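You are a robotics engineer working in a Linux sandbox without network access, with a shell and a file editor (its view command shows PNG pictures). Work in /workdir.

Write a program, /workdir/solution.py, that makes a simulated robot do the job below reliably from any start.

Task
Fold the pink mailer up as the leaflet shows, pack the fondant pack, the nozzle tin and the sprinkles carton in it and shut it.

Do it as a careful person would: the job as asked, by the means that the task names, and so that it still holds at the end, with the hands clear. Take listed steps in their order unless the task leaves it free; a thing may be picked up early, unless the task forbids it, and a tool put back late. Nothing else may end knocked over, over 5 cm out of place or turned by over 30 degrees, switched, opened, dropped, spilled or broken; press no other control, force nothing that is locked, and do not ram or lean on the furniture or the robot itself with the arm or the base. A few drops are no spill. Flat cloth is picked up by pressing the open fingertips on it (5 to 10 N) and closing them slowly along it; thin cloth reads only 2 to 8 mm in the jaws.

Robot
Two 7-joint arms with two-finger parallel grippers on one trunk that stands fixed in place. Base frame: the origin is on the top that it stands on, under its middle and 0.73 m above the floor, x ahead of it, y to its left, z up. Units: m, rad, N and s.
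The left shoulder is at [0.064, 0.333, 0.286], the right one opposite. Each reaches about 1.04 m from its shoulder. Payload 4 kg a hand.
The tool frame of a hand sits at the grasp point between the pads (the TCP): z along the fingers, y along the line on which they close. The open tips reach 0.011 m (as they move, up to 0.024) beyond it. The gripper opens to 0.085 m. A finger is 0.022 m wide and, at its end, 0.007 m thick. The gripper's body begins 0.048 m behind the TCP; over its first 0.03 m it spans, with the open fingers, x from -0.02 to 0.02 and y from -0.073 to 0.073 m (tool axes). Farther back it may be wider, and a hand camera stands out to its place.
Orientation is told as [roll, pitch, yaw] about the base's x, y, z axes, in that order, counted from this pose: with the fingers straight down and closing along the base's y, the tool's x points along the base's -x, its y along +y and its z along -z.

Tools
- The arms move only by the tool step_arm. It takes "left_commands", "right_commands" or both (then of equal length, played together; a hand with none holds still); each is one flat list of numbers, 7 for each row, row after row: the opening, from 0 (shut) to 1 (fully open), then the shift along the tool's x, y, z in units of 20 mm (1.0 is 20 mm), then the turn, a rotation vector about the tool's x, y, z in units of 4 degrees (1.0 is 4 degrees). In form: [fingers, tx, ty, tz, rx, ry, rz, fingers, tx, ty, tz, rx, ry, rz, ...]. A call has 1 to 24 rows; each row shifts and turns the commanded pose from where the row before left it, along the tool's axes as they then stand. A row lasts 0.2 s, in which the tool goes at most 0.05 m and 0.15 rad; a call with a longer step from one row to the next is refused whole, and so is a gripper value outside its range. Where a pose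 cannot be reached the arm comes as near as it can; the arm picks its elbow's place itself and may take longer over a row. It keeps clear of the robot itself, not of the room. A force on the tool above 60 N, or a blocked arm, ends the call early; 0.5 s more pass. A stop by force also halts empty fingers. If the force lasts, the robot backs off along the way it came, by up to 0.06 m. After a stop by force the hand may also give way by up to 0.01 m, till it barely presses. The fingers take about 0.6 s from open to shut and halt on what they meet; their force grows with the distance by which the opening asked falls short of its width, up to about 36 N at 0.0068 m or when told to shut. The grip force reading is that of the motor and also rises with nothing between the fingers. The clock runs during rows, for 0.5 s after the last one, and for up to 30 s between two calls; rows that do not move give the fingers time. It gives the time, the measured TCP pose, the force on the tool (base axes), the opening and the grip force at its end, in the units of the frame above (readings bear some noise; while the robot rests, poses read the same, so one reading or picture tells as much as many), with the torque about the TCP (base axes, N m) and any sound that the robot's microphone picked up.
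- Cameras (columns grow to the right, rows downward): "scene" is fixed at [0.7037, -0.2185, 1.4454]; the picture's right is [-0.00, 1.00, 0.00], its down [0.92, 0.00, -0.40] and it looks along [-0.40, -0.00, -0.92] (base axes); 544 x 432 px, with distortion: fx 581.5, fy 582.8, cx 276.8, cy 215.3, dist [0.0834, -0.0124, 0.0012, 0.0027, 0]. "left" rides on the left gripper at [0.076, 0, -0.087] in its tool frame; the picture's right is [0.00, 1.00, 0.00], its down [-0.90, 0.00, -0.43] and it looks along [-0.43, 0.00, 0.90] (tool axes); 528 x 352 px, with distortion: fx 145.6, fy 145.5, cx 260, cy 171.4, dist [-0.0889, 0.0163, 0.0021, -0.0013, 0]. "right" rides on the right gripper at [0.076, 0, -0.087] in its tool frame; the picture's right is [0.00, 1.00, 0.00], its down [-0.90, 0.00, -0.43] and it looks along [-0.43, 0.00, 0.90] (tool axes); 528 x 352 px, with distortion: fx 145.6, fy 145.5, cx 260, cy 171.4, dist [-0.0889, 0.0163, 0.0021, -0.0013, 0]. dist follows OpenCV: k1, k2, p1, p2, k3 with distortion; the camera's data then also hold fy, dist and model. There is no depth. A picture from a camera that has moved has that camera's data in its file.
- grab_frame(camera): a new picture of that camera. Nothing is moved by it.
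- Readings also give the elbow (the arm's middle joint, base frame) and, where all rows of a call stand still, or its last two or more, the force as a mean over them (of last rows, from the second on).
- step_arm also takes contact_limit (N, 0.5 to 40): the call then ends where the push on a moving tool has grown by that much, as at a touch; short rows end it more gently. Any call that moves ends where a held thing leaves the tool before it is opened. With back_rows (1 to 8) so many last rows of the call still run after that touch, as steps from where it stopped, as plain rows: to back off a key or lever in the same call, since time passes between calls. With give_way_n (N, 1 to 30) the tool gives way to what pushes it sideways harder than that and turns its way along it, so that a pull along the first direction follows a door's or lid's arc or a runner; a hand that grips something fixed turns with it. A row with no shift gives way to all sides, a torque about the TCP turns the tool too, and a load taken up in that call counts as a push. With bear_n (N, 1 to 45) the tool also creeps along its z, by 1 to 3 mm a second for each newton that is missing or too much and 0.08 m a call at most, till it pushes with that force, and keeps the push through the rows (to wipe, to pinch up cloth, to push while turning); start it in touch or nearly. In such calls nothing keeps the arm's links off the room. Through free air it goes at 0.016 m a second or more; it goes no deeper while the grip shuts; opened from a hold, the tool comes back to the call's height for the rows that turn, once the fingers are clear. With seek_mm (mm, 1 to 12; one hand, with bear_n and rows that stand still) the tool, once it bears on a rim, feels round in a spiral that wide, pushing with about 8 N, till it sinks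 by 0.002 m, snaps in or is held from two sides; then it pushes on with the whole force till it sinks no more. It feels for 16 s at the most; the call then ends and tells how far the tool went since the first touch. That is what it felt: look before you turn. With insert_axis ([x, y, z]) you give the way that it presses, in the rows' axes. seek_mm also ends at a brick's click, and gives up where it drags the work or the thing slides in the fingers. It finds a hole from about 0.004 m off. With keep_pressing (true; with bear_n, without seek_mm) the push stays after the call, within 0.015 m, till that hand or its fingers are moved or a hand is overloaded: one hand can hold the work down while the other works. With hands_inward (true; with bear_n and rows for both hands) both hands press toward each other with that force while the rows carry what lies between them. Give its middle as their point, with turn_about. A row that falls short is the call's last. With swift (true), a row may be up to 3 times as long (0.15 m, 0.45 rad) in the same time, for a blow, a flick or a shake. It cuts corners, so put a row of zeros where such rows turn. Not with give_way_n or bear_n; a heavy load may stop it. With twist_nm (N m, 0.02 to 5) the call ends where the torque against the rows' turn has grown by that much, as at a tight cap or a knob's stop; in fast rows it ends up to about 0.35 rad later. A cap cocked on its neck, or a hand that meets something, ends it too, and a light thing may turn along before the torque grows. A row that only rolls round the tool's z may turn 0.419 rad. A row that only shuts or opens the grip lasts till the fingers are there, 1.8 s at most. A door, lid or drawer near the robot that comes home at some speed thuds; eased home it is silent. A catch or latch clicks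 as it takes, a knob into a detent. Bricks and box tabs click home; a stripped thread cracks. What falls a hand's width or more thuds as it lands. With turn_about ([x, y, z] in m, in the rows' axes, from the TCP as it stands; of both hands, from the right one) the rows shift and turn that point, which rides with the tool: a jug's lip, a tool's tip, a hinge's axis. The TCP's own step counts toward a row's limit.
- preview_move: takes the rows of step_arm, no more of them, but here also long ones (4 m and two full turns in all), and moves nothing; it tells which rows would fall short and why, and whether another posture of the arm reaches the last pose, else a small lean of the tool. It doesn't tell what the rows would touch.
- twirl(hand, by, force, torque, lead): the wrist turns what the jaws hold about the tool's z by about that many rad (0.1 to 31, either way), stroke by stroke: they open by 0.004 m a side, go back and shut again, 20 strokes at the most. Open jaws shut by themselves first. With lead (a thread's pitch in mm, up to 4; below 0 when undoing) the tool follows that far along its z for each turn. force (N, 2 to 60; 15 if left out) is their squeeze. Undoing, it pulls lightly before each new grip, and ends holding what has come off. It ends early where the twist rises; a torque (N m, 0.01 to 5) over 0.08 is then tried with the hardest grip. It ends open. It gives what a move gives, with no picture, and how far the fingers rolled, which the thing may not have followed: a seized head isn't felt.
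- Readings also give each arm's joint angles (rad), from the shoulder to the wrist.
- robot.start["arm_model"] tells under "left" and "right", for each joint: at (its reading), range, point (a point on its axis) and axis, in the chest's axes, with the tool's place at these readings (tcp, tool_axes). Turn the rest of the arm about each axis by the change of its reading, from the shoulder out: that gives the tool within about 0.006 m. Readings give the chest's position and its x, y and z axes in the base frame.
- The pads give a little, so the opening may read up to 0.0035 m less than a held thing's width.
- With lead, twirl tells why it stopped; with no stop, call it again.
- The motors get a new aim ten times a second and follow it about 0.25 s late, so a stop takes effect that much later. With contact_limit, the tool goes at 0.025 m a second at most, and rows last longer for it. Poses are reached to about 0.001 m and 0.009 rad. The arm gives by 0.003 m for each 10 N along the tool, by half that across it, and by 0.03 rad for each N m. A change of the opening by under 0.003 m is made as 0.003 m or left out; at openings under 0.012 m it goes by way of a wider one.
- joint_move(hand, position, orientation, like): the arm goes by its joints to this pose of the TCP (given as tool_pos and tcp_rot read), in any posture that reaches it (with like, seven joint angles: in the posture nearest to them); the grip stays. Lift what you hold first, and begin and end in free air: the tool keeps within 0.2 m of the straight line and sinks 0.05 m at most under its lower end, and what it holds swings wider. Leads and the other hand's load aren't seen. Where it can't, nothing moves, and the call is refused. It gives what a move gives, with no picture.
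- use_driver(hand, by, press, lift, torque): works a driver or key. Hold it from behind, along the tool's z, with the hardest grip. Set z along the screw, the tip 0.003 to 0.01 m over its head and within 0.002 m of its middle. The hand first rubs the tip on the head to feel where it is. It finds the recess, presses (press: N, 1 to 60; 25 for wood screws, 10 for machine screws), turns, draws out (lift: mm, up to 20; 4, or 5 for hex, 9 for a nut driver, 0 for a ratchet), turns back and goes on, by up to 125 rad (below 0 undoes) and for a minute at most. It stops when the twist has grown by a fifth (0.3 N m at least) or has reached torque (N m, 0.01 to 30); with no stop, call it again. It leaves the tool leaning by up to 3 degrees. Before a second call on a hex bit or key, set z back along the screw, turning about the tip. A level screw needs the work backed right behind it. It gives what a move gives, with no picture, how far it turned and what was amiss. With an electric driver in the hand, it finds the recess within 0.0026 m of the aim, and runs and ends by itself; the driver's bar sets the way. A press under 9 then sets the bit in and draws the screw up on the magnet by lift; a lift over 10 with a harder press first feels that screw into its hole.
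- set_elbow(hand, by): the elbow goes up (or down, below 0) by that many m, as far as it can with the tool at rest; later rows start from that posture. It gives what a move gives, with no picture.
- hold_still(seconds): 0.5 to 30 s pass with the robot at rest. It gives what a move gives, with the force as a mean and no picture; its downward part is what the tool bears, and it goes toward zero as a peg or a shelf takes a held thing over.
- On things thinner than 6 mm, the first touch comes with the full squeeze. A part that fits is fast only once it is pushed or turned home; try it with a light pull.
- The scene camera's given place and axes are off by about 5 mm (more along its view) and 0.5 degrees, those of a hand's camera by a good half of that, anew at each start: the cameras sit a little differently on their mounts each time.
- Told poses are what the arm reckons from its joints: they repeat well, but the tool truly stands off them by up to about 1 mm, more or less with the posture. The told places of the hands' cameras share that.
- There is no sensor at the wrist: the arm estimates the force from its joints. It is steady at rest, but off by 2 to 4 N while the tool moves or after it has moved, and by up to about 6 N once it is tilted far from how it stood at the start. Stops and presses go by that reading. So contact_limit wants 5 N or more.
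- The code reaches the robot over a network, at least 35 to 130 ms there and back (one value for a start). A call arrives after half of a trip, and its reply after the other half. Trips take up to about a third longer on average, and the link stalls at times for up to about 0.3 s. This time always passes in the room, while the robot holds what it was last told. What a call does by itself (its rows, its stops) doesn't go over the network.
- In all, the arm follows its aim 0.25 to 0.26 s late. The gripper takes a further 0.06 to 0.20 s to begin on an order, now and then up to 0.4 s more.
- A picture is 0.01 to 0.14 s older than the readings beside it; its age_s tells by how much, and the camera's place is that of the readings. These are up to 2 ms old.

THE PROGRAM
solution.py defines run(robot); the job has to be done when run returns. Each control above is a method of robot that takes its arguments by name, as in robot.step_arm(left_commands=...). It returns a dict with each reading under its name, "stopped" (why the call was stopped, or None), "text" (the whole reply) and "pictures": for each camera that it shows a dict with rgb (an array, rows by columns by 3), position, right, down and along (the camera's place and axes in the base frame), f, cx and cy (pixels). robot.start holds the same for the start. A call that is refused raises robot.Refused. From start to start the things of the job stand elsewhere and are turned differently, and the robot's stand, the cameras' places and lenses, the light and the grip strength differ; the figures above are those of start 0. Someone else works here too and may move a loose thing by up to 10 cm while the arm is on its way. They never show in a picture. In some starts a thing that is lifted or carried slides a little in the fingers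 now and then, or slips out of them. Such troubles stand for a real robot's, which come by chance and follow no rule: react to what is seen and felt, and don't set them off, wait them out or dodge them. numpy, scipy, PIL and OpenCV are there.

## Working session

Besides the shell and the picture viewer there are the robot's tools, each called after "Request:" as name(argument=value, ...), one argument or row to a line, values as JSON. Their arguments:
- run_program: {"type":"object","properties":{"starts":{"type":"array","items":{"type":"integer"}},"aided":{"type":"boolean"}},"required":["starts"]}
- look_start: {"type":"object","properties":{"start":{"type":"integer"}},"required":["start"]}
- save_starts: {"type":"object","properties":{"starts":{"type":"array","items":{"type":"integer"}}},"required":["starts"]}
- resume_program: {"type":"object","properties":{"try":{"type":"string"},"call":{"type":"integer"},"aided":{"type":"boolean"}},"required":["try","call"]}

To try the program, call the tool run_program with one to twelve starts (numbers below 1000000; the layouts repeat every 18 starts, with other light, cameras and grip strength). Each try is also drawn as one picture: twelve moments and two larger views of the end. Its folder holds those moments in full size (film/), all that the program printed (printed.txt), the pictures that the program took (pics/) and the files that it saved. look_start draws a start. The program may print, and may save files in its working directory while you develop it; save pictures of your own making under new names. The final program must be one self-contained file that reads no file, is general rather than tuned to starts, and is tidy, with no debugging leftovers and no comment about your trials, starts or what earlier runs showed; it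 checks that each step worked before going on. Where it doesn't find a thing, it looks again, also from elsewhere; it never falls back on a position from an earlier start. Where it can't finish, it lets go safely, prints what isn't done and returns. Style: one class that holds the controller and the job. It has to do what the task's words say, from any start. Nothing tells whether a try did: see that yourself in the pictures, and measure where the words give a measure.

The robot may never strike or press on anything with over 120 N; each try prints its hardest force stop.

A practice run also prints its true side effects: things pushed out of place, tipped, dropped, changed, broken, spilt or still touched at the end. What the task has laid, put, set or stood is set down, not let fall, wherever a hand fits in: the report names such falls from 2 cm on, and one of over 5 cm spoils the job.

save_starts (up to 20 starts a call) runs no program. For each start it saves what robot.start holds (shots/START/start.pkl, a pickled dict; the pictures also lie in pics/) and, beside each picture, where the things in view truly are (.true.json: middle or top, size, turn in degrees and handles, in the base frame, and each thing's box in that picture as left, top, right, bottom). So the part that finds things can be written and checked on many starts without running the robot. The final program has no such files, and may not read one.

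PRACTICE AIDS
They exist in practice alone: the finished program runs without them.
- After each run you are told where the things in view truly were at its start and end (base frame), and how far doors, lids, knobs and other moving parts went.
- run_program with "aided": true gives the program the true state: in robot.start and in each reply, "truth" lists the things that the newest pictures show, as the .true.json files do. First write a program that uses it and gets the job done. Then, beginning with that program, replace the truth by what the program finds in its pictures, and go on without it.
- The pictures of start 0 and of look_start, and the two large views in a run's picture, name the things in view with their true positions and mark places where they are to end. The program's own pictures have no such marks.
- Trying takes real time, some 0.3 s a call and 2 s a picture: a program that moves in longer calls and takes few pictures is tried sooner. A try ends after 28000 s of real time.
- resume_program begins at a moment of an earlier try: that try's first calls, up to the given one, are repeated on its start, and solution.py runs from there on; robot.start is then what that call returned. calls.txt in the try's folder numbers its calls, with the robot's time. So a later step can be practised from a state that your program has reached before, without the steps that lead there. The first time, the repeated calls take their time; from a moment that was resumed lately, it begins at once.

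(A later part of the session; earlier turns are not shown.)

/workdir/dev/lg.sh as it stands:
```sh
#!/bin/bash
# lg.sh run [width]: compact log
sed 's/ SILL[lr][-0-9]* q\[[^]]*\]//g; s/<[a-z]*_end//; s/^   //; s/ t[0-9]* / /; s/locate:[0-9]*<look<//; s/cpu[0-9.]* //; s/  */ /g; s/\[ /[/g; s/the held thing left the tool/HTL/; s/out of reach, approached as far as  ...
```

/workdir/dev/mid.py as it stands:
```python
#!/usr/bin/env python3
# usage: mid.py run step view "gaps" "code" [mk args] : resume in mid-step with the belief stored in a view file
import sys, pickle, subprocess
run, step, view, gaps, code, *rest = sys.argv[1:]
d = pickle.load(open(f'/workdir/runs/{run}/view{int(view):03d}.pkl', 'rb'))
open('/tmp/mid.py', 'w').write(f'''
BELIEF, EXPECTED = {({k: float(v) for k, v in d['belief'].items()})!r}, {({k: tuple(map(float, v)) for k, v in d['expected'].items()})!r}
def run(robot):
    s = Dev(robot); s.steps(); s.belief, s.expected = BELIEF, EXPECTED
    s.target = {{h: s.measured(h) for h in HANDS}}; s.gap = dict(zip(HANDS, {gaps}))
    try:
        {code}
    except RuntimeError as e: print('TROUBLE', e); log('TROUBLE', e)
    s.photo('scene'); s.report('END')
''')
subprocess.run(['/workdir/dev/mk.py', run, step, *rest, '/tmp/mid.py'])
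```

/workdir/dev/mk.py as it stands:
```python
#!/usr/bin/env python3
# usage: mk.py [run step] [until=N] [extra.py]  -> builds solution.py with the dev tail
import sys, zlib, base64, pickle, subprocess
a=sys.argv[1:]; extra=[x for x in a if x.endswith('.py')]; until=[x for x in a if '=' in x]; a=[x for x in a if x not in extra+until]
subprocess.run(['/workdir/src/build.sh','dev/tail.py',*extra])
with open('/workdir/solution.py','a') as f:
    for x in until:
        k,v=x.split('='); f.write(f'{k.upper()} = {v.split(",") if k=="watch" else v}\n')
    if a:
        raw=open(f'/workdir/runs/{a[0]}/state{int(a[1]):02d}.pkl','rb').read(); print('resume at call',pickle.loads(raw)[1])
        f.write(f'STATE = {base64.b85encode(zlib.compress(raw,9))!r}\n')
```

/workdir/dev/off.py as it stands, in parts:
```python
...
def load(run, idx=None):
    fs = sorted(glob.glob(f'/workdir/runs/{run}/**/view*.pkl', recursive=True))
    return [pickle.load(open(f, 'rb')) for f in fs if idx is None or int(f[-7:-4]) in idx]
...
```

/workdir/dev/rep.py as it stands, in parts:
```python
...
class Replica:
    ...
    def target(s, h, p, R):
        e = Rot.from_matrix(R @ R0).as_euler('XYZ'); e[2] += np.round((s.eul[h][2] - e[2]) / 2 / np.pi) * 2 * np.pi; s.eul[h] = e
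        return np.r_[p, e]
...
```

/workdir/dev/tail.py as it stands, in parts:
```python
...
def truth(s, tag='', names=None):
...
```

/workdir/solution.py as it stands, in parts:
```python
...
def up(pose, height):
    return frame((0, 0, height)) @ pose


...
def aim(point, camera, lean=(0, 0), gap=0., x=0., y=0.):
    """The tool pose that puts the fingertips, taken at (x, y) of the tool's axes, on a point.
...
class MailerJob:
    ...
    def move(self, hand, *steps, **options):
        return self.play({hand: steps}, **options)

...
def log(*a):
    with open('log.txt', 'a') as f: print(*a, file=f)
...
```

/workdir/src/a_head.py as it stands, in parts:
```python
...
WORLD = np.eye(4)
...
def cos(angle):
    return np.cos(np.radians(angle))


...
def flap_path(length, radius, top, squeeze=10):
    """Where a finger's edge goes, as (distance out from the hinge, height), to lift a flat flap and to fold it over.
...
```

```bash
cd /workdir; dev/lg.sh 046_start6 200 | awk '/STEP 2/{p=1} /STEP 3/{p=0} p' | head -60
```

```text
STEP 2 folding the front wall c72 t132
c73 travel:313<rest 
c74 grip:260<drag |R [431 125 170] g0 F[0 1 0] 
c75 travel:313<drag |R [55 46 72] g0 F[-1 0 1] 
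 LOOK drag lr d0.2 m0.000 v21 at[183.5 89.9 -82.3] err[-0.5 -1.1 0.2]
c78 drag:1029 |R [55 46 7] g0 F[-1 0 0] 
c79 drag:1030 |R [55 46 3] g0 F[2 -1 10] 
c80 drag:1031 |R [199 74 3] g0 F[-6 0 12] 
c81 lift:316<drag |R [204 72 108] g0 F[0 0 0] 
 LOOK drag lr d0.3 m0.000 v23 at[210.5 24.2 -82.1] err[-0.5 -0.8 -0.2]
c84 travel:313<drag |R [21 87 71] g0 F[0 0 -1] 
 LOOK drag lr d0.3 m0.000 v25 at[210.3 24.6 -82.1] err[-0.7 -0.4 -0.2]
c87 drag:1029 |R [22 87 7] g0 F[-1 0 0] 
c88 drag:1030 |R [22 87 4] g0 F[3 -3 19] 
c89 drag:1031 |R [76 222 4] g0 F[-3 -5 15] 
c90 lift:316<drag |R [79 223 107] g0 F[-1 1 -2] 
 LOOK drag lr d0.4 m0.000 v27 at[310.2 2.3 -81.9] err[0.2 -0.7 0. ]
c93 grip:260 |L [-307 99 177] g68 F[0 -1 -2] 
c94 travel:313<approach |L [6 61 77] g68 F[-1 -1 0] |R [24 -127 69] g0 F[-1 1 1] 
 LOOK approach lr d0.2 m0.004 v29 at[310.5 3.2 -82.1] err[0.5 0.2 -0.2]
c97 bear_down:1043 |L [6 61 12] g68 F[-1 -1 -1] |R [25 -128 69] g0 F[-1 1 1] 
c98 bear_down:1044 |L [5 62 7] g69 F[-5 -3 17] 
c99 lift:316<bear_down |L [5 62 6] g70 F[-6 -4 22] 
c100 lift:316<bear_down |L [5 62 6] g71 F[-6 -4 24] 
c101 fold_front:1062 |L [5 62 6] g71 F[-7 -4 24] |R [25 -127 7] g0 F[0 1 0] 
c102 fold_front:1063 |L [6 64 6] g71 F[-7 -2 22] |R [26 -117 0] g0 F[0 -13 11] 
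c103 fold_front:1064 |L [8 69 6] g70 F[-2 3 17] |R [25 -25 25] g0 F[0 1 2] 
c104 wait:268 |L [8 69 6] g70 F[-2 3 17] 
c105 fold_front:1067 |L [5 61 58] g68 F[-3 -1 -4] |R [25 -82 68] g0 F[0 2 0] ['row 7 (left hand): HTL']
c106 fold_front:1067 |L [5 63 87] g68 F[-1 0 -2] |R [25 -89 81] g0 F[1 1 1] 
 LOOK confirm lrs d0.3 m0.082 v32 at[325.7 4. -80.9] err[-0.3 0. -0.1] front=0/93
 LOOK confirm lrs d0.3 m0.082 v32 at[325.7 4. -80.9] err[-0.3 0. 0.1]OLD
 GAUGE front -1
TROUBLE RuntimeError('the fold front rests at -1 degrees')
c110 grip:260<withdraw |L [5 47 86] g68 F[-2 -1 -2] |R [21 -104 81] g30 F[1 1 1] 
c111 withdraw:339 |L [-12 48 129] g68 F[0 -1 -2] 
c112 travel:313<withdraw |L [-11 47 134] g68 F[-1 -2 -3] |R [21 -104 81] g30 F[1 1 1] 
c113 withdraw:339 |R [36 -104 123] g30 F[2 0 2] 
c114 travel:313<withdraw |R [37 -104 128] g30 F[1 0 0] 
c115 travel:313<rest |L [-307 89 176] g68 F[-1 -1 0] |R [326 -13 170] g30 F[-1 1 -1] 
c116 swing:273<rest |R [325 -12 170] g30 F[-1 0 0] 
STEP 2 folding the front wall c116 AGAIN
 GAUGE front -1
 LOOK locate:1484<review lrs d0.5 m0.001 v35 at[326.1 3.9 -80.8] err[0.1 -0.1 -0. ] front=0/-0
 GAUGE front -0
 LOOK locate:1484<review lrs d0.5 m0.001 v35 at[326.1 3.9 -80.8] err[0.1 -0.1 0.2]OLD
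c120 grip:260<drag |R [325 -13 170] g0 F[-1 0 0] 
c121 travel:313<drag |R [-1 -20 74] g0 F[-1 0 0] 
 LOOK drag lr d0.2 m0.000 v37 at[325.6 3.4 -80.8] err[-0.4 -0.6 0. ]
c124 drag:1029 |R [-1 -19 9] g0 F[-1 0 0] 
c125 drag:1030 |R [-1 -20 3] g0 F[1 -1 10] 
c126 drag:1031 |R [-3 -59 3] g0 F[0 4 9] 
c127 lift:316<drag |R [-1 -62 109] g0 F[-1 0 -1] 
 LOOK drag lr d0.3 m0.001 v39 at[304.6 1.5 -80.6] err[-0.4 -0.5 0.2]
c130 travel:313<approach |L [6 62 76] g68 F[-2 -2 -1] |R [25 -129 71] g0 F[0 0 0] 
 LOOK approach lr d0.2 m0.004 v41 at[305.1 2.2 -80.8] err[0.1 0.2 0. ]
c133 bear_down:1043 |L [4 61 11] g68 F[-3 -1 0] 
c134 bear_down:1044 |L [5 62 7] g70 F[-6 -3 17] 
c135 lift:316<bear_down |L [5 62 6] g71 F[-6 -4 22] 
c136 lift:316<bear_down |L [5 62 6] g71 F[-7 -4 24] 
```

```bash
cd /workdir; grep -h "passed its limit" runs/0{43,44,45,46}*/log.txt | grep -v TROUBLE | sed 's/ SILL[lr][-0-9]* q\[[^]]*\]//g; s/  */ /g' | cut -c1-230; for s in 5 2; do echo == $s; dev/lg.sh 046_start$s 170 | grep -B9 "passed its limit" | grep -v TROUBLE | grep -B9 "_ear" | tail -12; done
```

```text
 c289 t440 latch:1195<first_end |L [87 18 67] g30 F[ 2 -1 12] |R [-103 40 22] g3 F[-2 0 1] ['stopped in row 7 (left hand): the force on the tool passed its limit at 69 N (the readings are from after the stop); the commanded pose i
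 c273 t422 raise_back:1166 |L [108 56 58] g39 F[-1 2 -2] |R [-101 56 93] g34 F[1 1 0] ['row 3 (left hand): the force on the tool passed its limit at 62 N (the readings are from after the stop)']
 c295 t459 raise_back:1166 |L [107 59 58] g39 F[-1 1 2] ['row 3 (left hand): the force on the tool passed its limit at 65 N (the readings are from after the stop)']
 c136 t238 fold_back_ear:1137 |L [165 79 2] g0 F[-1 1 1] |R [-34 61 4] g68 F[ 0 -1 6] ['row 3 (left hand): the force on the tool passed its limit at 60 N (the readings are from after the stop)']
 c317 t510 raise_back:1166 |L [106 57 59] g38 F[-2 -1 1] ['row 3 (left hand): the force on the tool passed its limit at 67 N (the readings are from after the stop)']
 c87 t125 fold_front:1064 |L [ 6 68 6] g69 F[0 1 1] |R [ 29 -89 41] g0 F[ 1 0 -2] ['row 12 (left hand): the force on the tool passed its limit at 60 N (the readings are from after the stop)']
 c171 t254 fold_front_ear:1127 |L [35 63 5] g69 F[-1 1 2] |R [-127 -47 48] g0 F[-1 1 -2] ['row 8 (right hand): the force on the tool passed its limit at 62 N (the readings are from after the stop)']
 c294 t442 raise_back:1166 |L [109 55 57] g40 F[0 1 0] ['row 3 (left hand): the force on the tool passed its limit at 64 N (the readings are from after the stop)']
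== 5
--
STEP 4 creasing the ears and inner wall of an end c161 t239
c162 grip:260 |L [173 5 88] g68 F[-1 -1 0] |R [-30 60 71] g0 F[1 1 0] 
c163 travel:313<approach |L [34 63 75] g68 F[1 0 1] |R [-135 -87 80] g0 F[0 2 -1] 
 LOOK approach lr d0.2 m0.010 v51 at[298.9 -1.5 90.7] err[-0.1 -0.5 -0.4] front=71/70 frea+=84/86
c166 bear_down:1043 |L [35 62 10] g68 F[1 0 0] 
c167 bear_down:1044 |L [35 62 4] g70 F[2 1 17] 
c168 lift:316<bear_down |L [35 62 4] g71 F[3 2 21] 
c169 lift:316<bear_down |L [35 62 4] g71 F[5 1 23] 
c170 travel:313<fold_front_ear |L [35 62 4] g71 F[5 1 23] |R [-128 -87 80] g0 F[0 1 -3] 
c171 fold_front_ear:1127 |L [35 63 5] g69 F[-1 1 2] |R [-127 -47 48] g0 F[-1 1 -2] ['row 8 (right hand): the force on the tool passed its limit at 62 N (the readings are 
== 2
c126 lift:316<bear_down |R [-34 62 4] g71 F[-2 1 25] 
c127 travel:313<fold_front_ear |L [127 -87 80] g0 F[0 1 -1] |R [-34 62 4] g70 F[-2 1 25] 
c128 fold_front_ear:1127 |L [74 -32 25] g0 F[-1 2 3] |R [-34 63 4] g70 F[-2 1 23] 
c129 wait:268<fold_front_ear |R [-34 63 4] g70 F[-2 1 23] 
c130 fold_front_ear:1129 |L [116 -26 80] g0 F[-1 1 -1] |R [-34 63 4] g70 F[-2 1 23] 
 LOOK confirm lrs d0.2 m0.013 v56 at[296.2 -1.8 93.5] err[-0.8 -0.8 -0.5] front=71/73 frea+=87/85
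 GAUGE frea+ 85
c134 travel:313<fold_back_ear |L [165 79 80] g0 F[-1 -1 0] |R [-34 61 4] g70 F[-1 2 23] 
c135 fold_back_ear:1136 |L [165 79 8] g0 F[-1 -1 0] |R [-34 61 4] g70 F[-1 2 22] 
c136 fold_back_ear:1137 |L [165 79 2] g0 F[-1 1 1] |R [-34 61 4] g68 F[0 -1 6] ['row 3 (left hand): the force on the tool passed its limit at 60 N (the readings are from 
```

```bash
cd /workdir; ls runs/046_start2 | grep -v view | head -30; sed -n 133,138p runs/046_start2/calls.txt | cut -c1-400; grep -E " c(13[4-6]) " runs/046_start2/log.txt | cut -c1-250;  grep -E " c(17[01]|8[67]) " runs/046_start5/log.txt | cut -c1-250
python3 - <<'E'
import pickle, numpy as np
np.set_printoptions(precision=0, suppress=True)
for run, vs in (('046_start2',(54,56,57,59)),('046_start5',(27,28,29,50,51,52))):
    for v in vs:
        d=pickle.load(open(f'/workdir/runs/{run}/view{v:03d}.pkl','rb')); l=d['last']
        print(run,v,round(l['time']),*[(np.degrees(l[h+'_joint angles']),1000*np.array(l[h+'_elbow'])) for h in ('left','right')])
E
```

```text
calls.txt
film
film.png
log.txt
pics
printed.txt
solution.py
state00.pkl
state01.pkl
state02.pkl
state03.pkl
state04.pkl
state05.pkl
133 230.8 s grab_frame
134 235.2 s step_arm
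135 236.4 s step_arm
136 237.5 s step_arm
137 238.7 s step_arm
138 239.8 s step_arm
   c134 t235 travel:313<fold_back_ear |L [165  79  80] g0 F[-1 -1  0] |R [-34  61   4] g70 F[-1  2 23] 
   c135 t236 fold_back_ear:1136 |L [165  79   8] g0 F[-1 -1  0] |R [-34  61   4] g70 F[-1  2 22] 
   c136 t238 fold_back_ear:1137 |L [165  79   2] g0 F[-1  1  1] |R [-34  61   4] g68 F[ 0 -1  6] ['row 3 (left hand): the force on the tool passed its limit at 60 N (the readings are from after the stop)']
   c86 t122 fold_front:1063 |L [ 6 62  6] g71 F[-3 -2 21] |R [  26 -119    0] g0 F[ -1 -15  11] 
   c87 t125 fold_front:1064 |L [ 6 68  6] g69 F[0 1 1] |R [ 29 -89  41] g0 F[ 1  0 -2] ['row 12 (left hand): the force on the tool passed its limit at 60 N (the readings are from after the stop)']
   c170 t252 travel:313<fold_front_ear |L [35 62  4] g71 F[ 5  1 23] |R [-128  -87   80] g0 F[ 0  1 -3] 
   c171 t254 fold_front_ear:1127 |L [35 63  5] g69 F[-1  1  2] |R [-127  -47   48] g0 F[-1  1 -2] ['row 8 (right hand): the force on the tool passed its limit at 62 N (the readings are from after the stop)']
046_start2 54 230 (array([  33.,   23.,   -8.,  123.,    6.,   34., -138.]), array([199., 245., 674.])) (array([  48.,   35.,   -7.,  133.,  -12.,    7., -129.]), array([ 226., -157.,  632.]))
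046_start2 56 230 (array([  33.,   23.,   -8.,  123.,    6.,   34., -138.]), array([199., 245., 674.])) (array([  48.,   35.,   -7.,  133.,  -12.,    7., -129.]), array([ 226., -157.,  632.]))
046_start2 57 251 (array([  1.,   9.,  -1., 121.,   1.,  51., -92.]), array([123., 335., 702.])) (array([ 17.,   9.,  17., 121.,  -3.,  51., -87.]), array([ 124., -317.,  702.]))
046_start2 59 251 (array([  1.,   9.,  -1., 121.,   1.,  51., -92.]), array([123., 335., 702.])) (array([ 17.,   9.,  17., 121.,  -3.,  51., -87.]), array([ 124., -317.,  702.]))
046_start5 27 115 (array([  25.,   30.,  -15.,  120.,  -23.,   18., -112.]), array([252., 246., 651.])) (array([  58.,   23.,  -12.,  127.,    9.,   31., -161.]), array([ 153., -192.,  672.]))
046_start5 28 115 (array([  25.,   30.,  -15.,  120.,  -23.,   18., -112.]), array([252., 246., 651.])) (array([  58.,   23.,  -12.,  127.,    9.,   31., -161.]), array([ 153., -192.,  672.]))
046_start5 29 136 (array([  5.,   8.,   5., 122.,  -1.,  50., -90.]), array([119., 330., 702.])) (array([ 15.,   8.,  15., 121.,  -3.,  51., -89.]), array([ 120., -320.,  702.]))
046_start5 50 244 (array([  52.,   22.,   -4.,  129.,   -7.,   22., -140.]), array([163., 207., 675.])) (array([  21.,   27.,  -12.,  116.,    8.,   37., -128.]), array([ 239., -266.,  661.]))
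046_start5 51 244 (array([  52.,   22.,   -4.,  129.,   -7.,   22., -140.]), array([163., 207., 675.])) (array([  21.,   27.,  -12.,  116.,    8.,   37., -128.]), array([ 239., -266.,  661.]))
046_start5 52 265 (array([ 16.,   8.,  16., 121.,  -3.,  50., -89.]), array([123., 318., 702.])) (array([ -0.,   8.,  -2., 121.,   0.,  51., -92.]), array([ 121., -336.,  702.]))
```

```bash
cd /workdir
cat > /tmp/x.py <<'E'
def exp(s):
    side = 1; hand = 'left'
    tip = lambda out, z: aim((side * (100 + out), 78, z), -90, (0, -8), y=7 * side)
    s.target['right'] = up(s.target['right'], -9)
    for k in range(8):
        try:
            r = s.move(hand, tip(58 + k * .3, -1), tip(54, -1), speed=40)
        except RuntimeError as e: log('STOP', k, e)
        s.move(hand, tip(58, 8))
E
python3 dev/mid.py 046_start2 3 56 "(0,68)" "exp(s)" /tmp/x.py; tail -30 solution.py | cut -c1-120
```

```text
1547 solution.py
resume at call 120
def run(robot):
    job = Dev(robot); job.run(); job.photo('scene'); job.report('END'); print('end', job.robot.n, job.last['time'])
def truth(s, tag='', names=None):
    s.fresh = set()
    for c in CAMERAS:
        for t in s.robot.grab_frame(camera=c).get('truth') or []: s.T[t['name']] = t; s.fresh.add(t['name'])
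    B = np.linalg.inv(on_table(*s.true_pose())); out = f'{tag} true{s.true_pose()} z{s.T["pink mailer"]["centre"][2]}'
    for n, k in TRUE.items():
        t = s.T.get('pink mailer ' + k)
        if t and t['name'] in s.fresh and (names is None or short(n) in names): out += f' {short(n)}={t["now"]}{carry(B,
    log(out)
def exp(s):
    side = 1; hand = 'left'
    tip = lambda out, z: aim((side * (100 + out), 78, z), -90, (0, -8), y=7 * side)
    s.target['right'] = up(s.target['right'], -9)
    for k in range(8):
        try:
            r = s.move(hand, tip(58 + k * .3, -1), tip(54, -1), speed=40)
        except RuntimeError as e: log('STOP', k, e)
        s.move(hand, tip(58, 8))

BELIEF, EXPECTED = {'x': 298.2718329404622, 'y': -2.823325942263665, 'yaw': 92.62659461414769, 'floor': 0.0, 'front': 73
def run(robot):
    s = Dev(robot); s.steps(); s.belief, s.expected = BELIEF, EXPECTED
    s.target = {h: s.measured(h) for h in HANDS}; s.gap = dict(zip(HANDS, (0,68)))
    try:
        exp(s)
    except RuntimeError as e: print('TROUBLE', e); log('TROUBLE', e)
    s.photo('scene'); s.report('END')
STATE = b'c-rjUdz@s~LD>0oXGTUyC@X_y{K$fVKqO=AfD$0VPB&75h?{ZDm{)k%)<`3l#$!E3BVii^f|W)n5ulLrE_M=LAtaj+9-HJ7lNfpk2m+BX5S(=)
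```

Request:
resume_program(
  try="046_start2",
  call=135,
  aided=true,
)

```text
start 2: the program ran to its end; ended at 252 s after 17 calls; force stops 0; side effects: kit box is still touched; kit box back is still touched; picture: runs/053_start2/film.png
truly, at the start (base frame, m): pink mailer middle [0.237, -0.083, 0.002], turned 91.0 degrees; fondant pack middle [0.224, -0.478, 0.012], turned 23.0 degrees; pink mailer inside top [0.233, -0.083, 0.003], turned 91.0 degrees; nozzle tin middle [0.321, 0.142, 0.011], turned -121.0 degrees; sprinkles carton middle [0.111, 0.137, 0.013], turned -138.0 degrees; pink mailer right front ear middle [0.318, 0.044, 0.002], turned to -0.0 degrees (shut 90.0, open 0.0); pink mailer left front ear middle [0.324, -0.206, 0.002], turned to -0.0 degrees (shut 90.0, open 0.0); pink mailer left inner wall middle [0.242, -0.279, 0.002], turned to 0.0 degrees (shut 90.0, open 0.0); pink mailer left wall top middle [0.241, -0.247, 0.002], turned to 0.0 degrees (shut 90.0, open 0.0); pink mailer front wall middle [0.322, -0.081, 0.002], turned to 0.0 degrees (shut 90.0, open 0.0); pink mailer left outer wall middle [0.24, -0.215, 0.002], turned to -0.0 degrees (shut 90.0, open 0.0)
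truly, at the end (base frame, m): pink mailer middle [0.297, -0.001, 0.002], turned 94.0 degrees; fondant pack middle [0.224, -0.478, 0.012], turned 23.0 degrees; pink mailer inside top [0.293, -0.001, 0.003], turned 94.0 degrees; nozzle tin middle [0.292, 0.329, 0.011], turned -179.0 degrees; sprinkles carton middle [0.292, -0.355, 0.013], turned -180.0 degrees; pink mailer back wall middle [0.211, -0.007, 0.002], turned to -0.0 degrees (shut 90.0, open 0.0); pink mailer right back ear middle [0.204, 0.118, 0.002], turned to 0.3 degrees (shut 90.0, open 0.0); pink mailer right wall top middle [0.286, 0.164, 0.002], turned to 0.5 degrees (shut 90.0, open 0.0); pink mailer right inner wall middle [0.284, 0.195, 0.002], turned to 0.0 degrees (shut 90.0, open 0.0); pink mailer right outer wall middle [0.288, 0.131, 0.002], turned to -0.0 degrees (shut 90.0, open 0.0); pink mailer left back ear middle [0.221, -0.131, 0.002], turned to 0.5 degrees (shut 90.0, open 0.0); pink mailer lid middle [0.128, -0.012, 0.002], turned to 0.1 degrees (shut 90.0, open 0.0); pink mailer left outer wall middle [0.306, -0.133, 0.002], turned to 0.1 degrees (shut 90.0, open 0.0); pink mailer right lid wing middle [0.119, 0.101, 0.002], turned to 0.2 degrees (shut 90.0, open 0.0); pink mailer right front ear middle [0.332, 0.103, 0.036], turned to 87.0 degrees (shut 90.0, open 0.0); pink mailer front wall middle [0.363, 0.004, 0.029], turned to 70.7 degrees (shut 90.0, open 0.0)
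truly, parts that move: pink mailer right front ear turns from 90 (shut) to 0 (open) degrees: -0 at the start, -6.8 to 153.4 on the way, 87 at the end; pink mailer left front ear turns from 90 (shut) to 0 (open) degrees: -0 at the start, -6.8 to -0 on the way, -0.8 at the end; pink mailer left inner wall turns from 90 (shut) to 0 (open) degrees: 0 at the start, 0 to 0 on the way, -0 at the end; pink mailer left wall top turns from 90 (shut) to 0 (open) degrees: 0 at the start, 0 to 0 on the way, -0 at the end; pink mailer front wall turns from 90 (shut) to 0 (open) degrees: 0 at the start, 0 to 138.1 on the way, 70.7 at the end; pink mailer left outer wall turns from 90 (shut) to 0 (open) degrees: -0 at the start, -0 to 0.2 on the way, 0.1 at the end; pink mailer right inner wall turns from 90 (shut) to 0 (open) degrees: 0 at the start, 0 to 0 on the way, 0 at the end; pink mailer right wall top turns from 90 (shut) to 0 (open) degrees: 0 at the start, 0 to 0.5 on the way, 0.5 at the end
```

```bash
cd /workdir; cat > /tmp/x.py <<'E'
def exp(s):
    side = -1 if cos(s.belief['yaw']) < 0 else 1
    pusher = 'right'; s.target['left'] = up(s.target['left'], -14); s.move('left', s.target['left'], base=WORLD)
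    tip = lambda out, z, lean=0: aim((side * 25, -56.5 - out, z), 90 - 90 * side, (side * lean, 0), y=-7 * side)
    lift, over = flap_path(57.5, 45, 148, 13)
    s.move(pusher, tip(65, -2), tip(47, -2), speed=40)
    for k in (0, 3, 6):
        s.move(pusher, *(tip(*p) for p in lift[k:k + 3])); truth(s, f'k{k}', ('front', 'back'))
E
python3 dev/mid.py 046_start6 2 29 "(68,0)" "exp(s)" /tmp/x.py
```

```text
1546 solution.py
resume at call 72
```

Request:
resume_program(
  try="046_start6",
  call=101,
  aided=true,
)

```text
start 6: the program ran to its end; ended at 176 s after 15 calls; force stops 0; side effects: kit box is still touched; kit box front is still touched; kit box back is still touched; picture: runs/054_start6/film.png
truly, at the start (base frame, m): pink mailer middle [0.184, 0.091, 0.002], turned -82.0 degrees; fondant pack middle [0.296, 0.324, 0.012], turned 84.0 degrees; pink mailer inside top [0.188, 0.091, 0.003], turned -82.0 degrees; nozzle tin middle [0.014, -0.106, 0.011], turned -70.0 degrees; sprinkles carton middle [0.142, -0.21, 0.013], turned 62.0 degrees; pink mailer right lid wing middle [0.368, 0.001, 0.002], turned to 0.0 degrees (shut 90.0, open 0.0); pink mailer right back ear middle [0.284, -0.022, 0.002], turned to 0.0 degrees (shut 90.0, open 0.0); pink mailer lid middle [0.352, 0.114, 0.002], turned to -0.0 degrees (shut 90.0, open 0.0); pink mailer tuck flap middle [0.431, 0.124, 0.002], turned to -0.0 degrees (shut 90.0, open 0.0); pink mailer back wall middle [0.269, 0.102, 0.002], turned to -0.0 degrees (shut 90.0, open 0.0); pink mailer right outer wall middle [0.202, -0.041, 0.002], turned to -0.0 degrees (shut 90.0, open 0.0); pink mailer right wall top middle [0.206, -0.073, 0.002], turned to 0.0 degrees (shut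 90.0, open 0.0); pink mailer right inner wall middle [0.21, -0.104, 0.002], turned to 0.0 degrees (shut 90.0, open 0.0); pink mailer left lid wing middle [0.337, 0.226, 0.002], turned to 0.0 degrees (shut 90.0, open 0.0); leaflet middle [0.507, 0.492, 0.133], turned -88.0 degrees; pink mailer left back ear middle [0.25, 0.226, 0.002], turned to 0.0 degrees (shut 90.0, open 0.0)
truly, at the end (base frame, m): pink mailer middle [0.323, 0.003, 0.008], turned -81.0 degrees; fondant pack middle [0.291, 0.33, 0.012], turned 1.0 degrees; pink mailer inside top [0.327, 0.003, 0.009], turned -81.0 degrees; nozzle tin middle [0.258, 0.405, 0.011], turned 0.0 degrees; sprinkles carton middle [0.291, -0.354, 0.013], turned 59.0 degrees; pink mailer back wall middle [0.407, 0.016, 0.002], turned to 6.5 degrees (shut 90.0, open 0.0); pink mailer front wall middle [0.241, -0.01, 0.024], turned to 14.2 degrees (shut 90.0, open 0.0); pink mailer right front ear middle [0.261, -0.133, 0.024], turned to 0.2 degrees (shut 90.0, open 0.0); pink mailer lid middle [0.49, 0.029, 0.002], turned to 0.1 degrees (shut 90.0, open 0.0); pink mailer right back ear middle [0.425, -0.107, 0.002], turned to 0.5 degrees (shut 90.0, open 0.0); pink mailer left back ear middle [0.386, 0.139, 0.002], turned to 1.1 degrees (shut 90.0, open 0.0); pink mailer right outer wall middle [0.344, -0.128, 0.008], turned to 0.9 degrees (shut 90.0, open 0.0); pink mailer left outer wall middle [0.302, 0.134, 0.008], turned to 0.9 degrees (shut 90.0, open 0.0); pink mailer left front ear middle [0.222, 0.113, 0.024], turned to 0.2 degrees (shut 90.0, open 0.0); pink mailer right lid wing middle [0.508, -0.083, 0.002], turned to 0.4 degrees (shut 90.0, open 0.0); pink mailer left lid wing middle [0.473, 0.141, 0.002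], turned to 0.6 degrees (shut 90.0, open 0.0)
truly, parts that move: pink mailer right lid wing turns from 90 (shut) to 0 (open) degrees: 0 at the start, 0 to 0.4 on the way, 0.4 at the end; pink mailer right back ear turns from 90 (shut) to 0 (open) degrees: 0 at the start, 0 to 0.5 on the way, 0.5 at the end; pink mailer lid turns from 90 (shut) to 0 (open) degrees: -0 at the start, -0.1 to 0.1 on the way, 0.1 at the end; pink mailer tuck flap turns from 90 (shut) to 0 (open) degrees: -0 at the start, -0 to -0 on the way, 0 at the end; pink mailer back wall turns from 90 (shut) to 0 (open) degrees: -0 at the start, -0.1 to 6.5 on the way, 6.5 at the end; pink mailer right outer wall turns from 90 (shut) to 0 (open) degrees: -0 at the start, -0 to 0.9 on the way, 0.9 at the end; pink mailer right wall top turns from 90 (shut) to 0 (open) degrees: 0 at the start, 0 to 0.5 on the way, 0.4 at the end; pink mailer right inner wall turns from 90 (shut) to 0 (open) degrees: 0 at the start, 0 to 0 on the way, 0 at the end
```

```bash
cd /workdir; dev/lg.sh $(ls runs | tail -1) 220
```

```text
c73 exp:1532<<module> |L [5 63 6] g71 F[-6 -4 24] |R [24 -127 7] g0 F[-1 0 0] 
c74 exp:1535<<module> |L [6 64 6] g71 F[-6 -2 21] |R [26 -117 0] g0 F[-1 -11 8] 
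c75 exp:1537<<module> |L [7 66 6] g71 F[-4 -1 19] |R [28 -113 5] g0 F[-1 -8 -2] 
k0 true[317. 2. -81.4] z0.002 front=5.4[0 -85 4] back=-0.0[0 85 2]
c79 exp:1537<<module> |L [7 66 7] g71 F[-4 -2 20] |R [27 -109 20] g0 F[-1 -9 -1] 
k3 true[319. 2. -81.4] z0.005 front=10.5[-1 -85 15] back=3.3[0 85 2]
c83 exp:1537<<module> |L [8 67 7] g71 F[-3 -1 20] |R [28 -102 33] g0 F[1 -11 0] 
k6 true[323. 3. -80.8] z0.008 front=14.2[0 -83 24] back=6.5[1 85 2]
END v20 at[310.2 2.3 -81.9] err[-12.8 -0.7 -1.1] front=14/0 back=6/0
```

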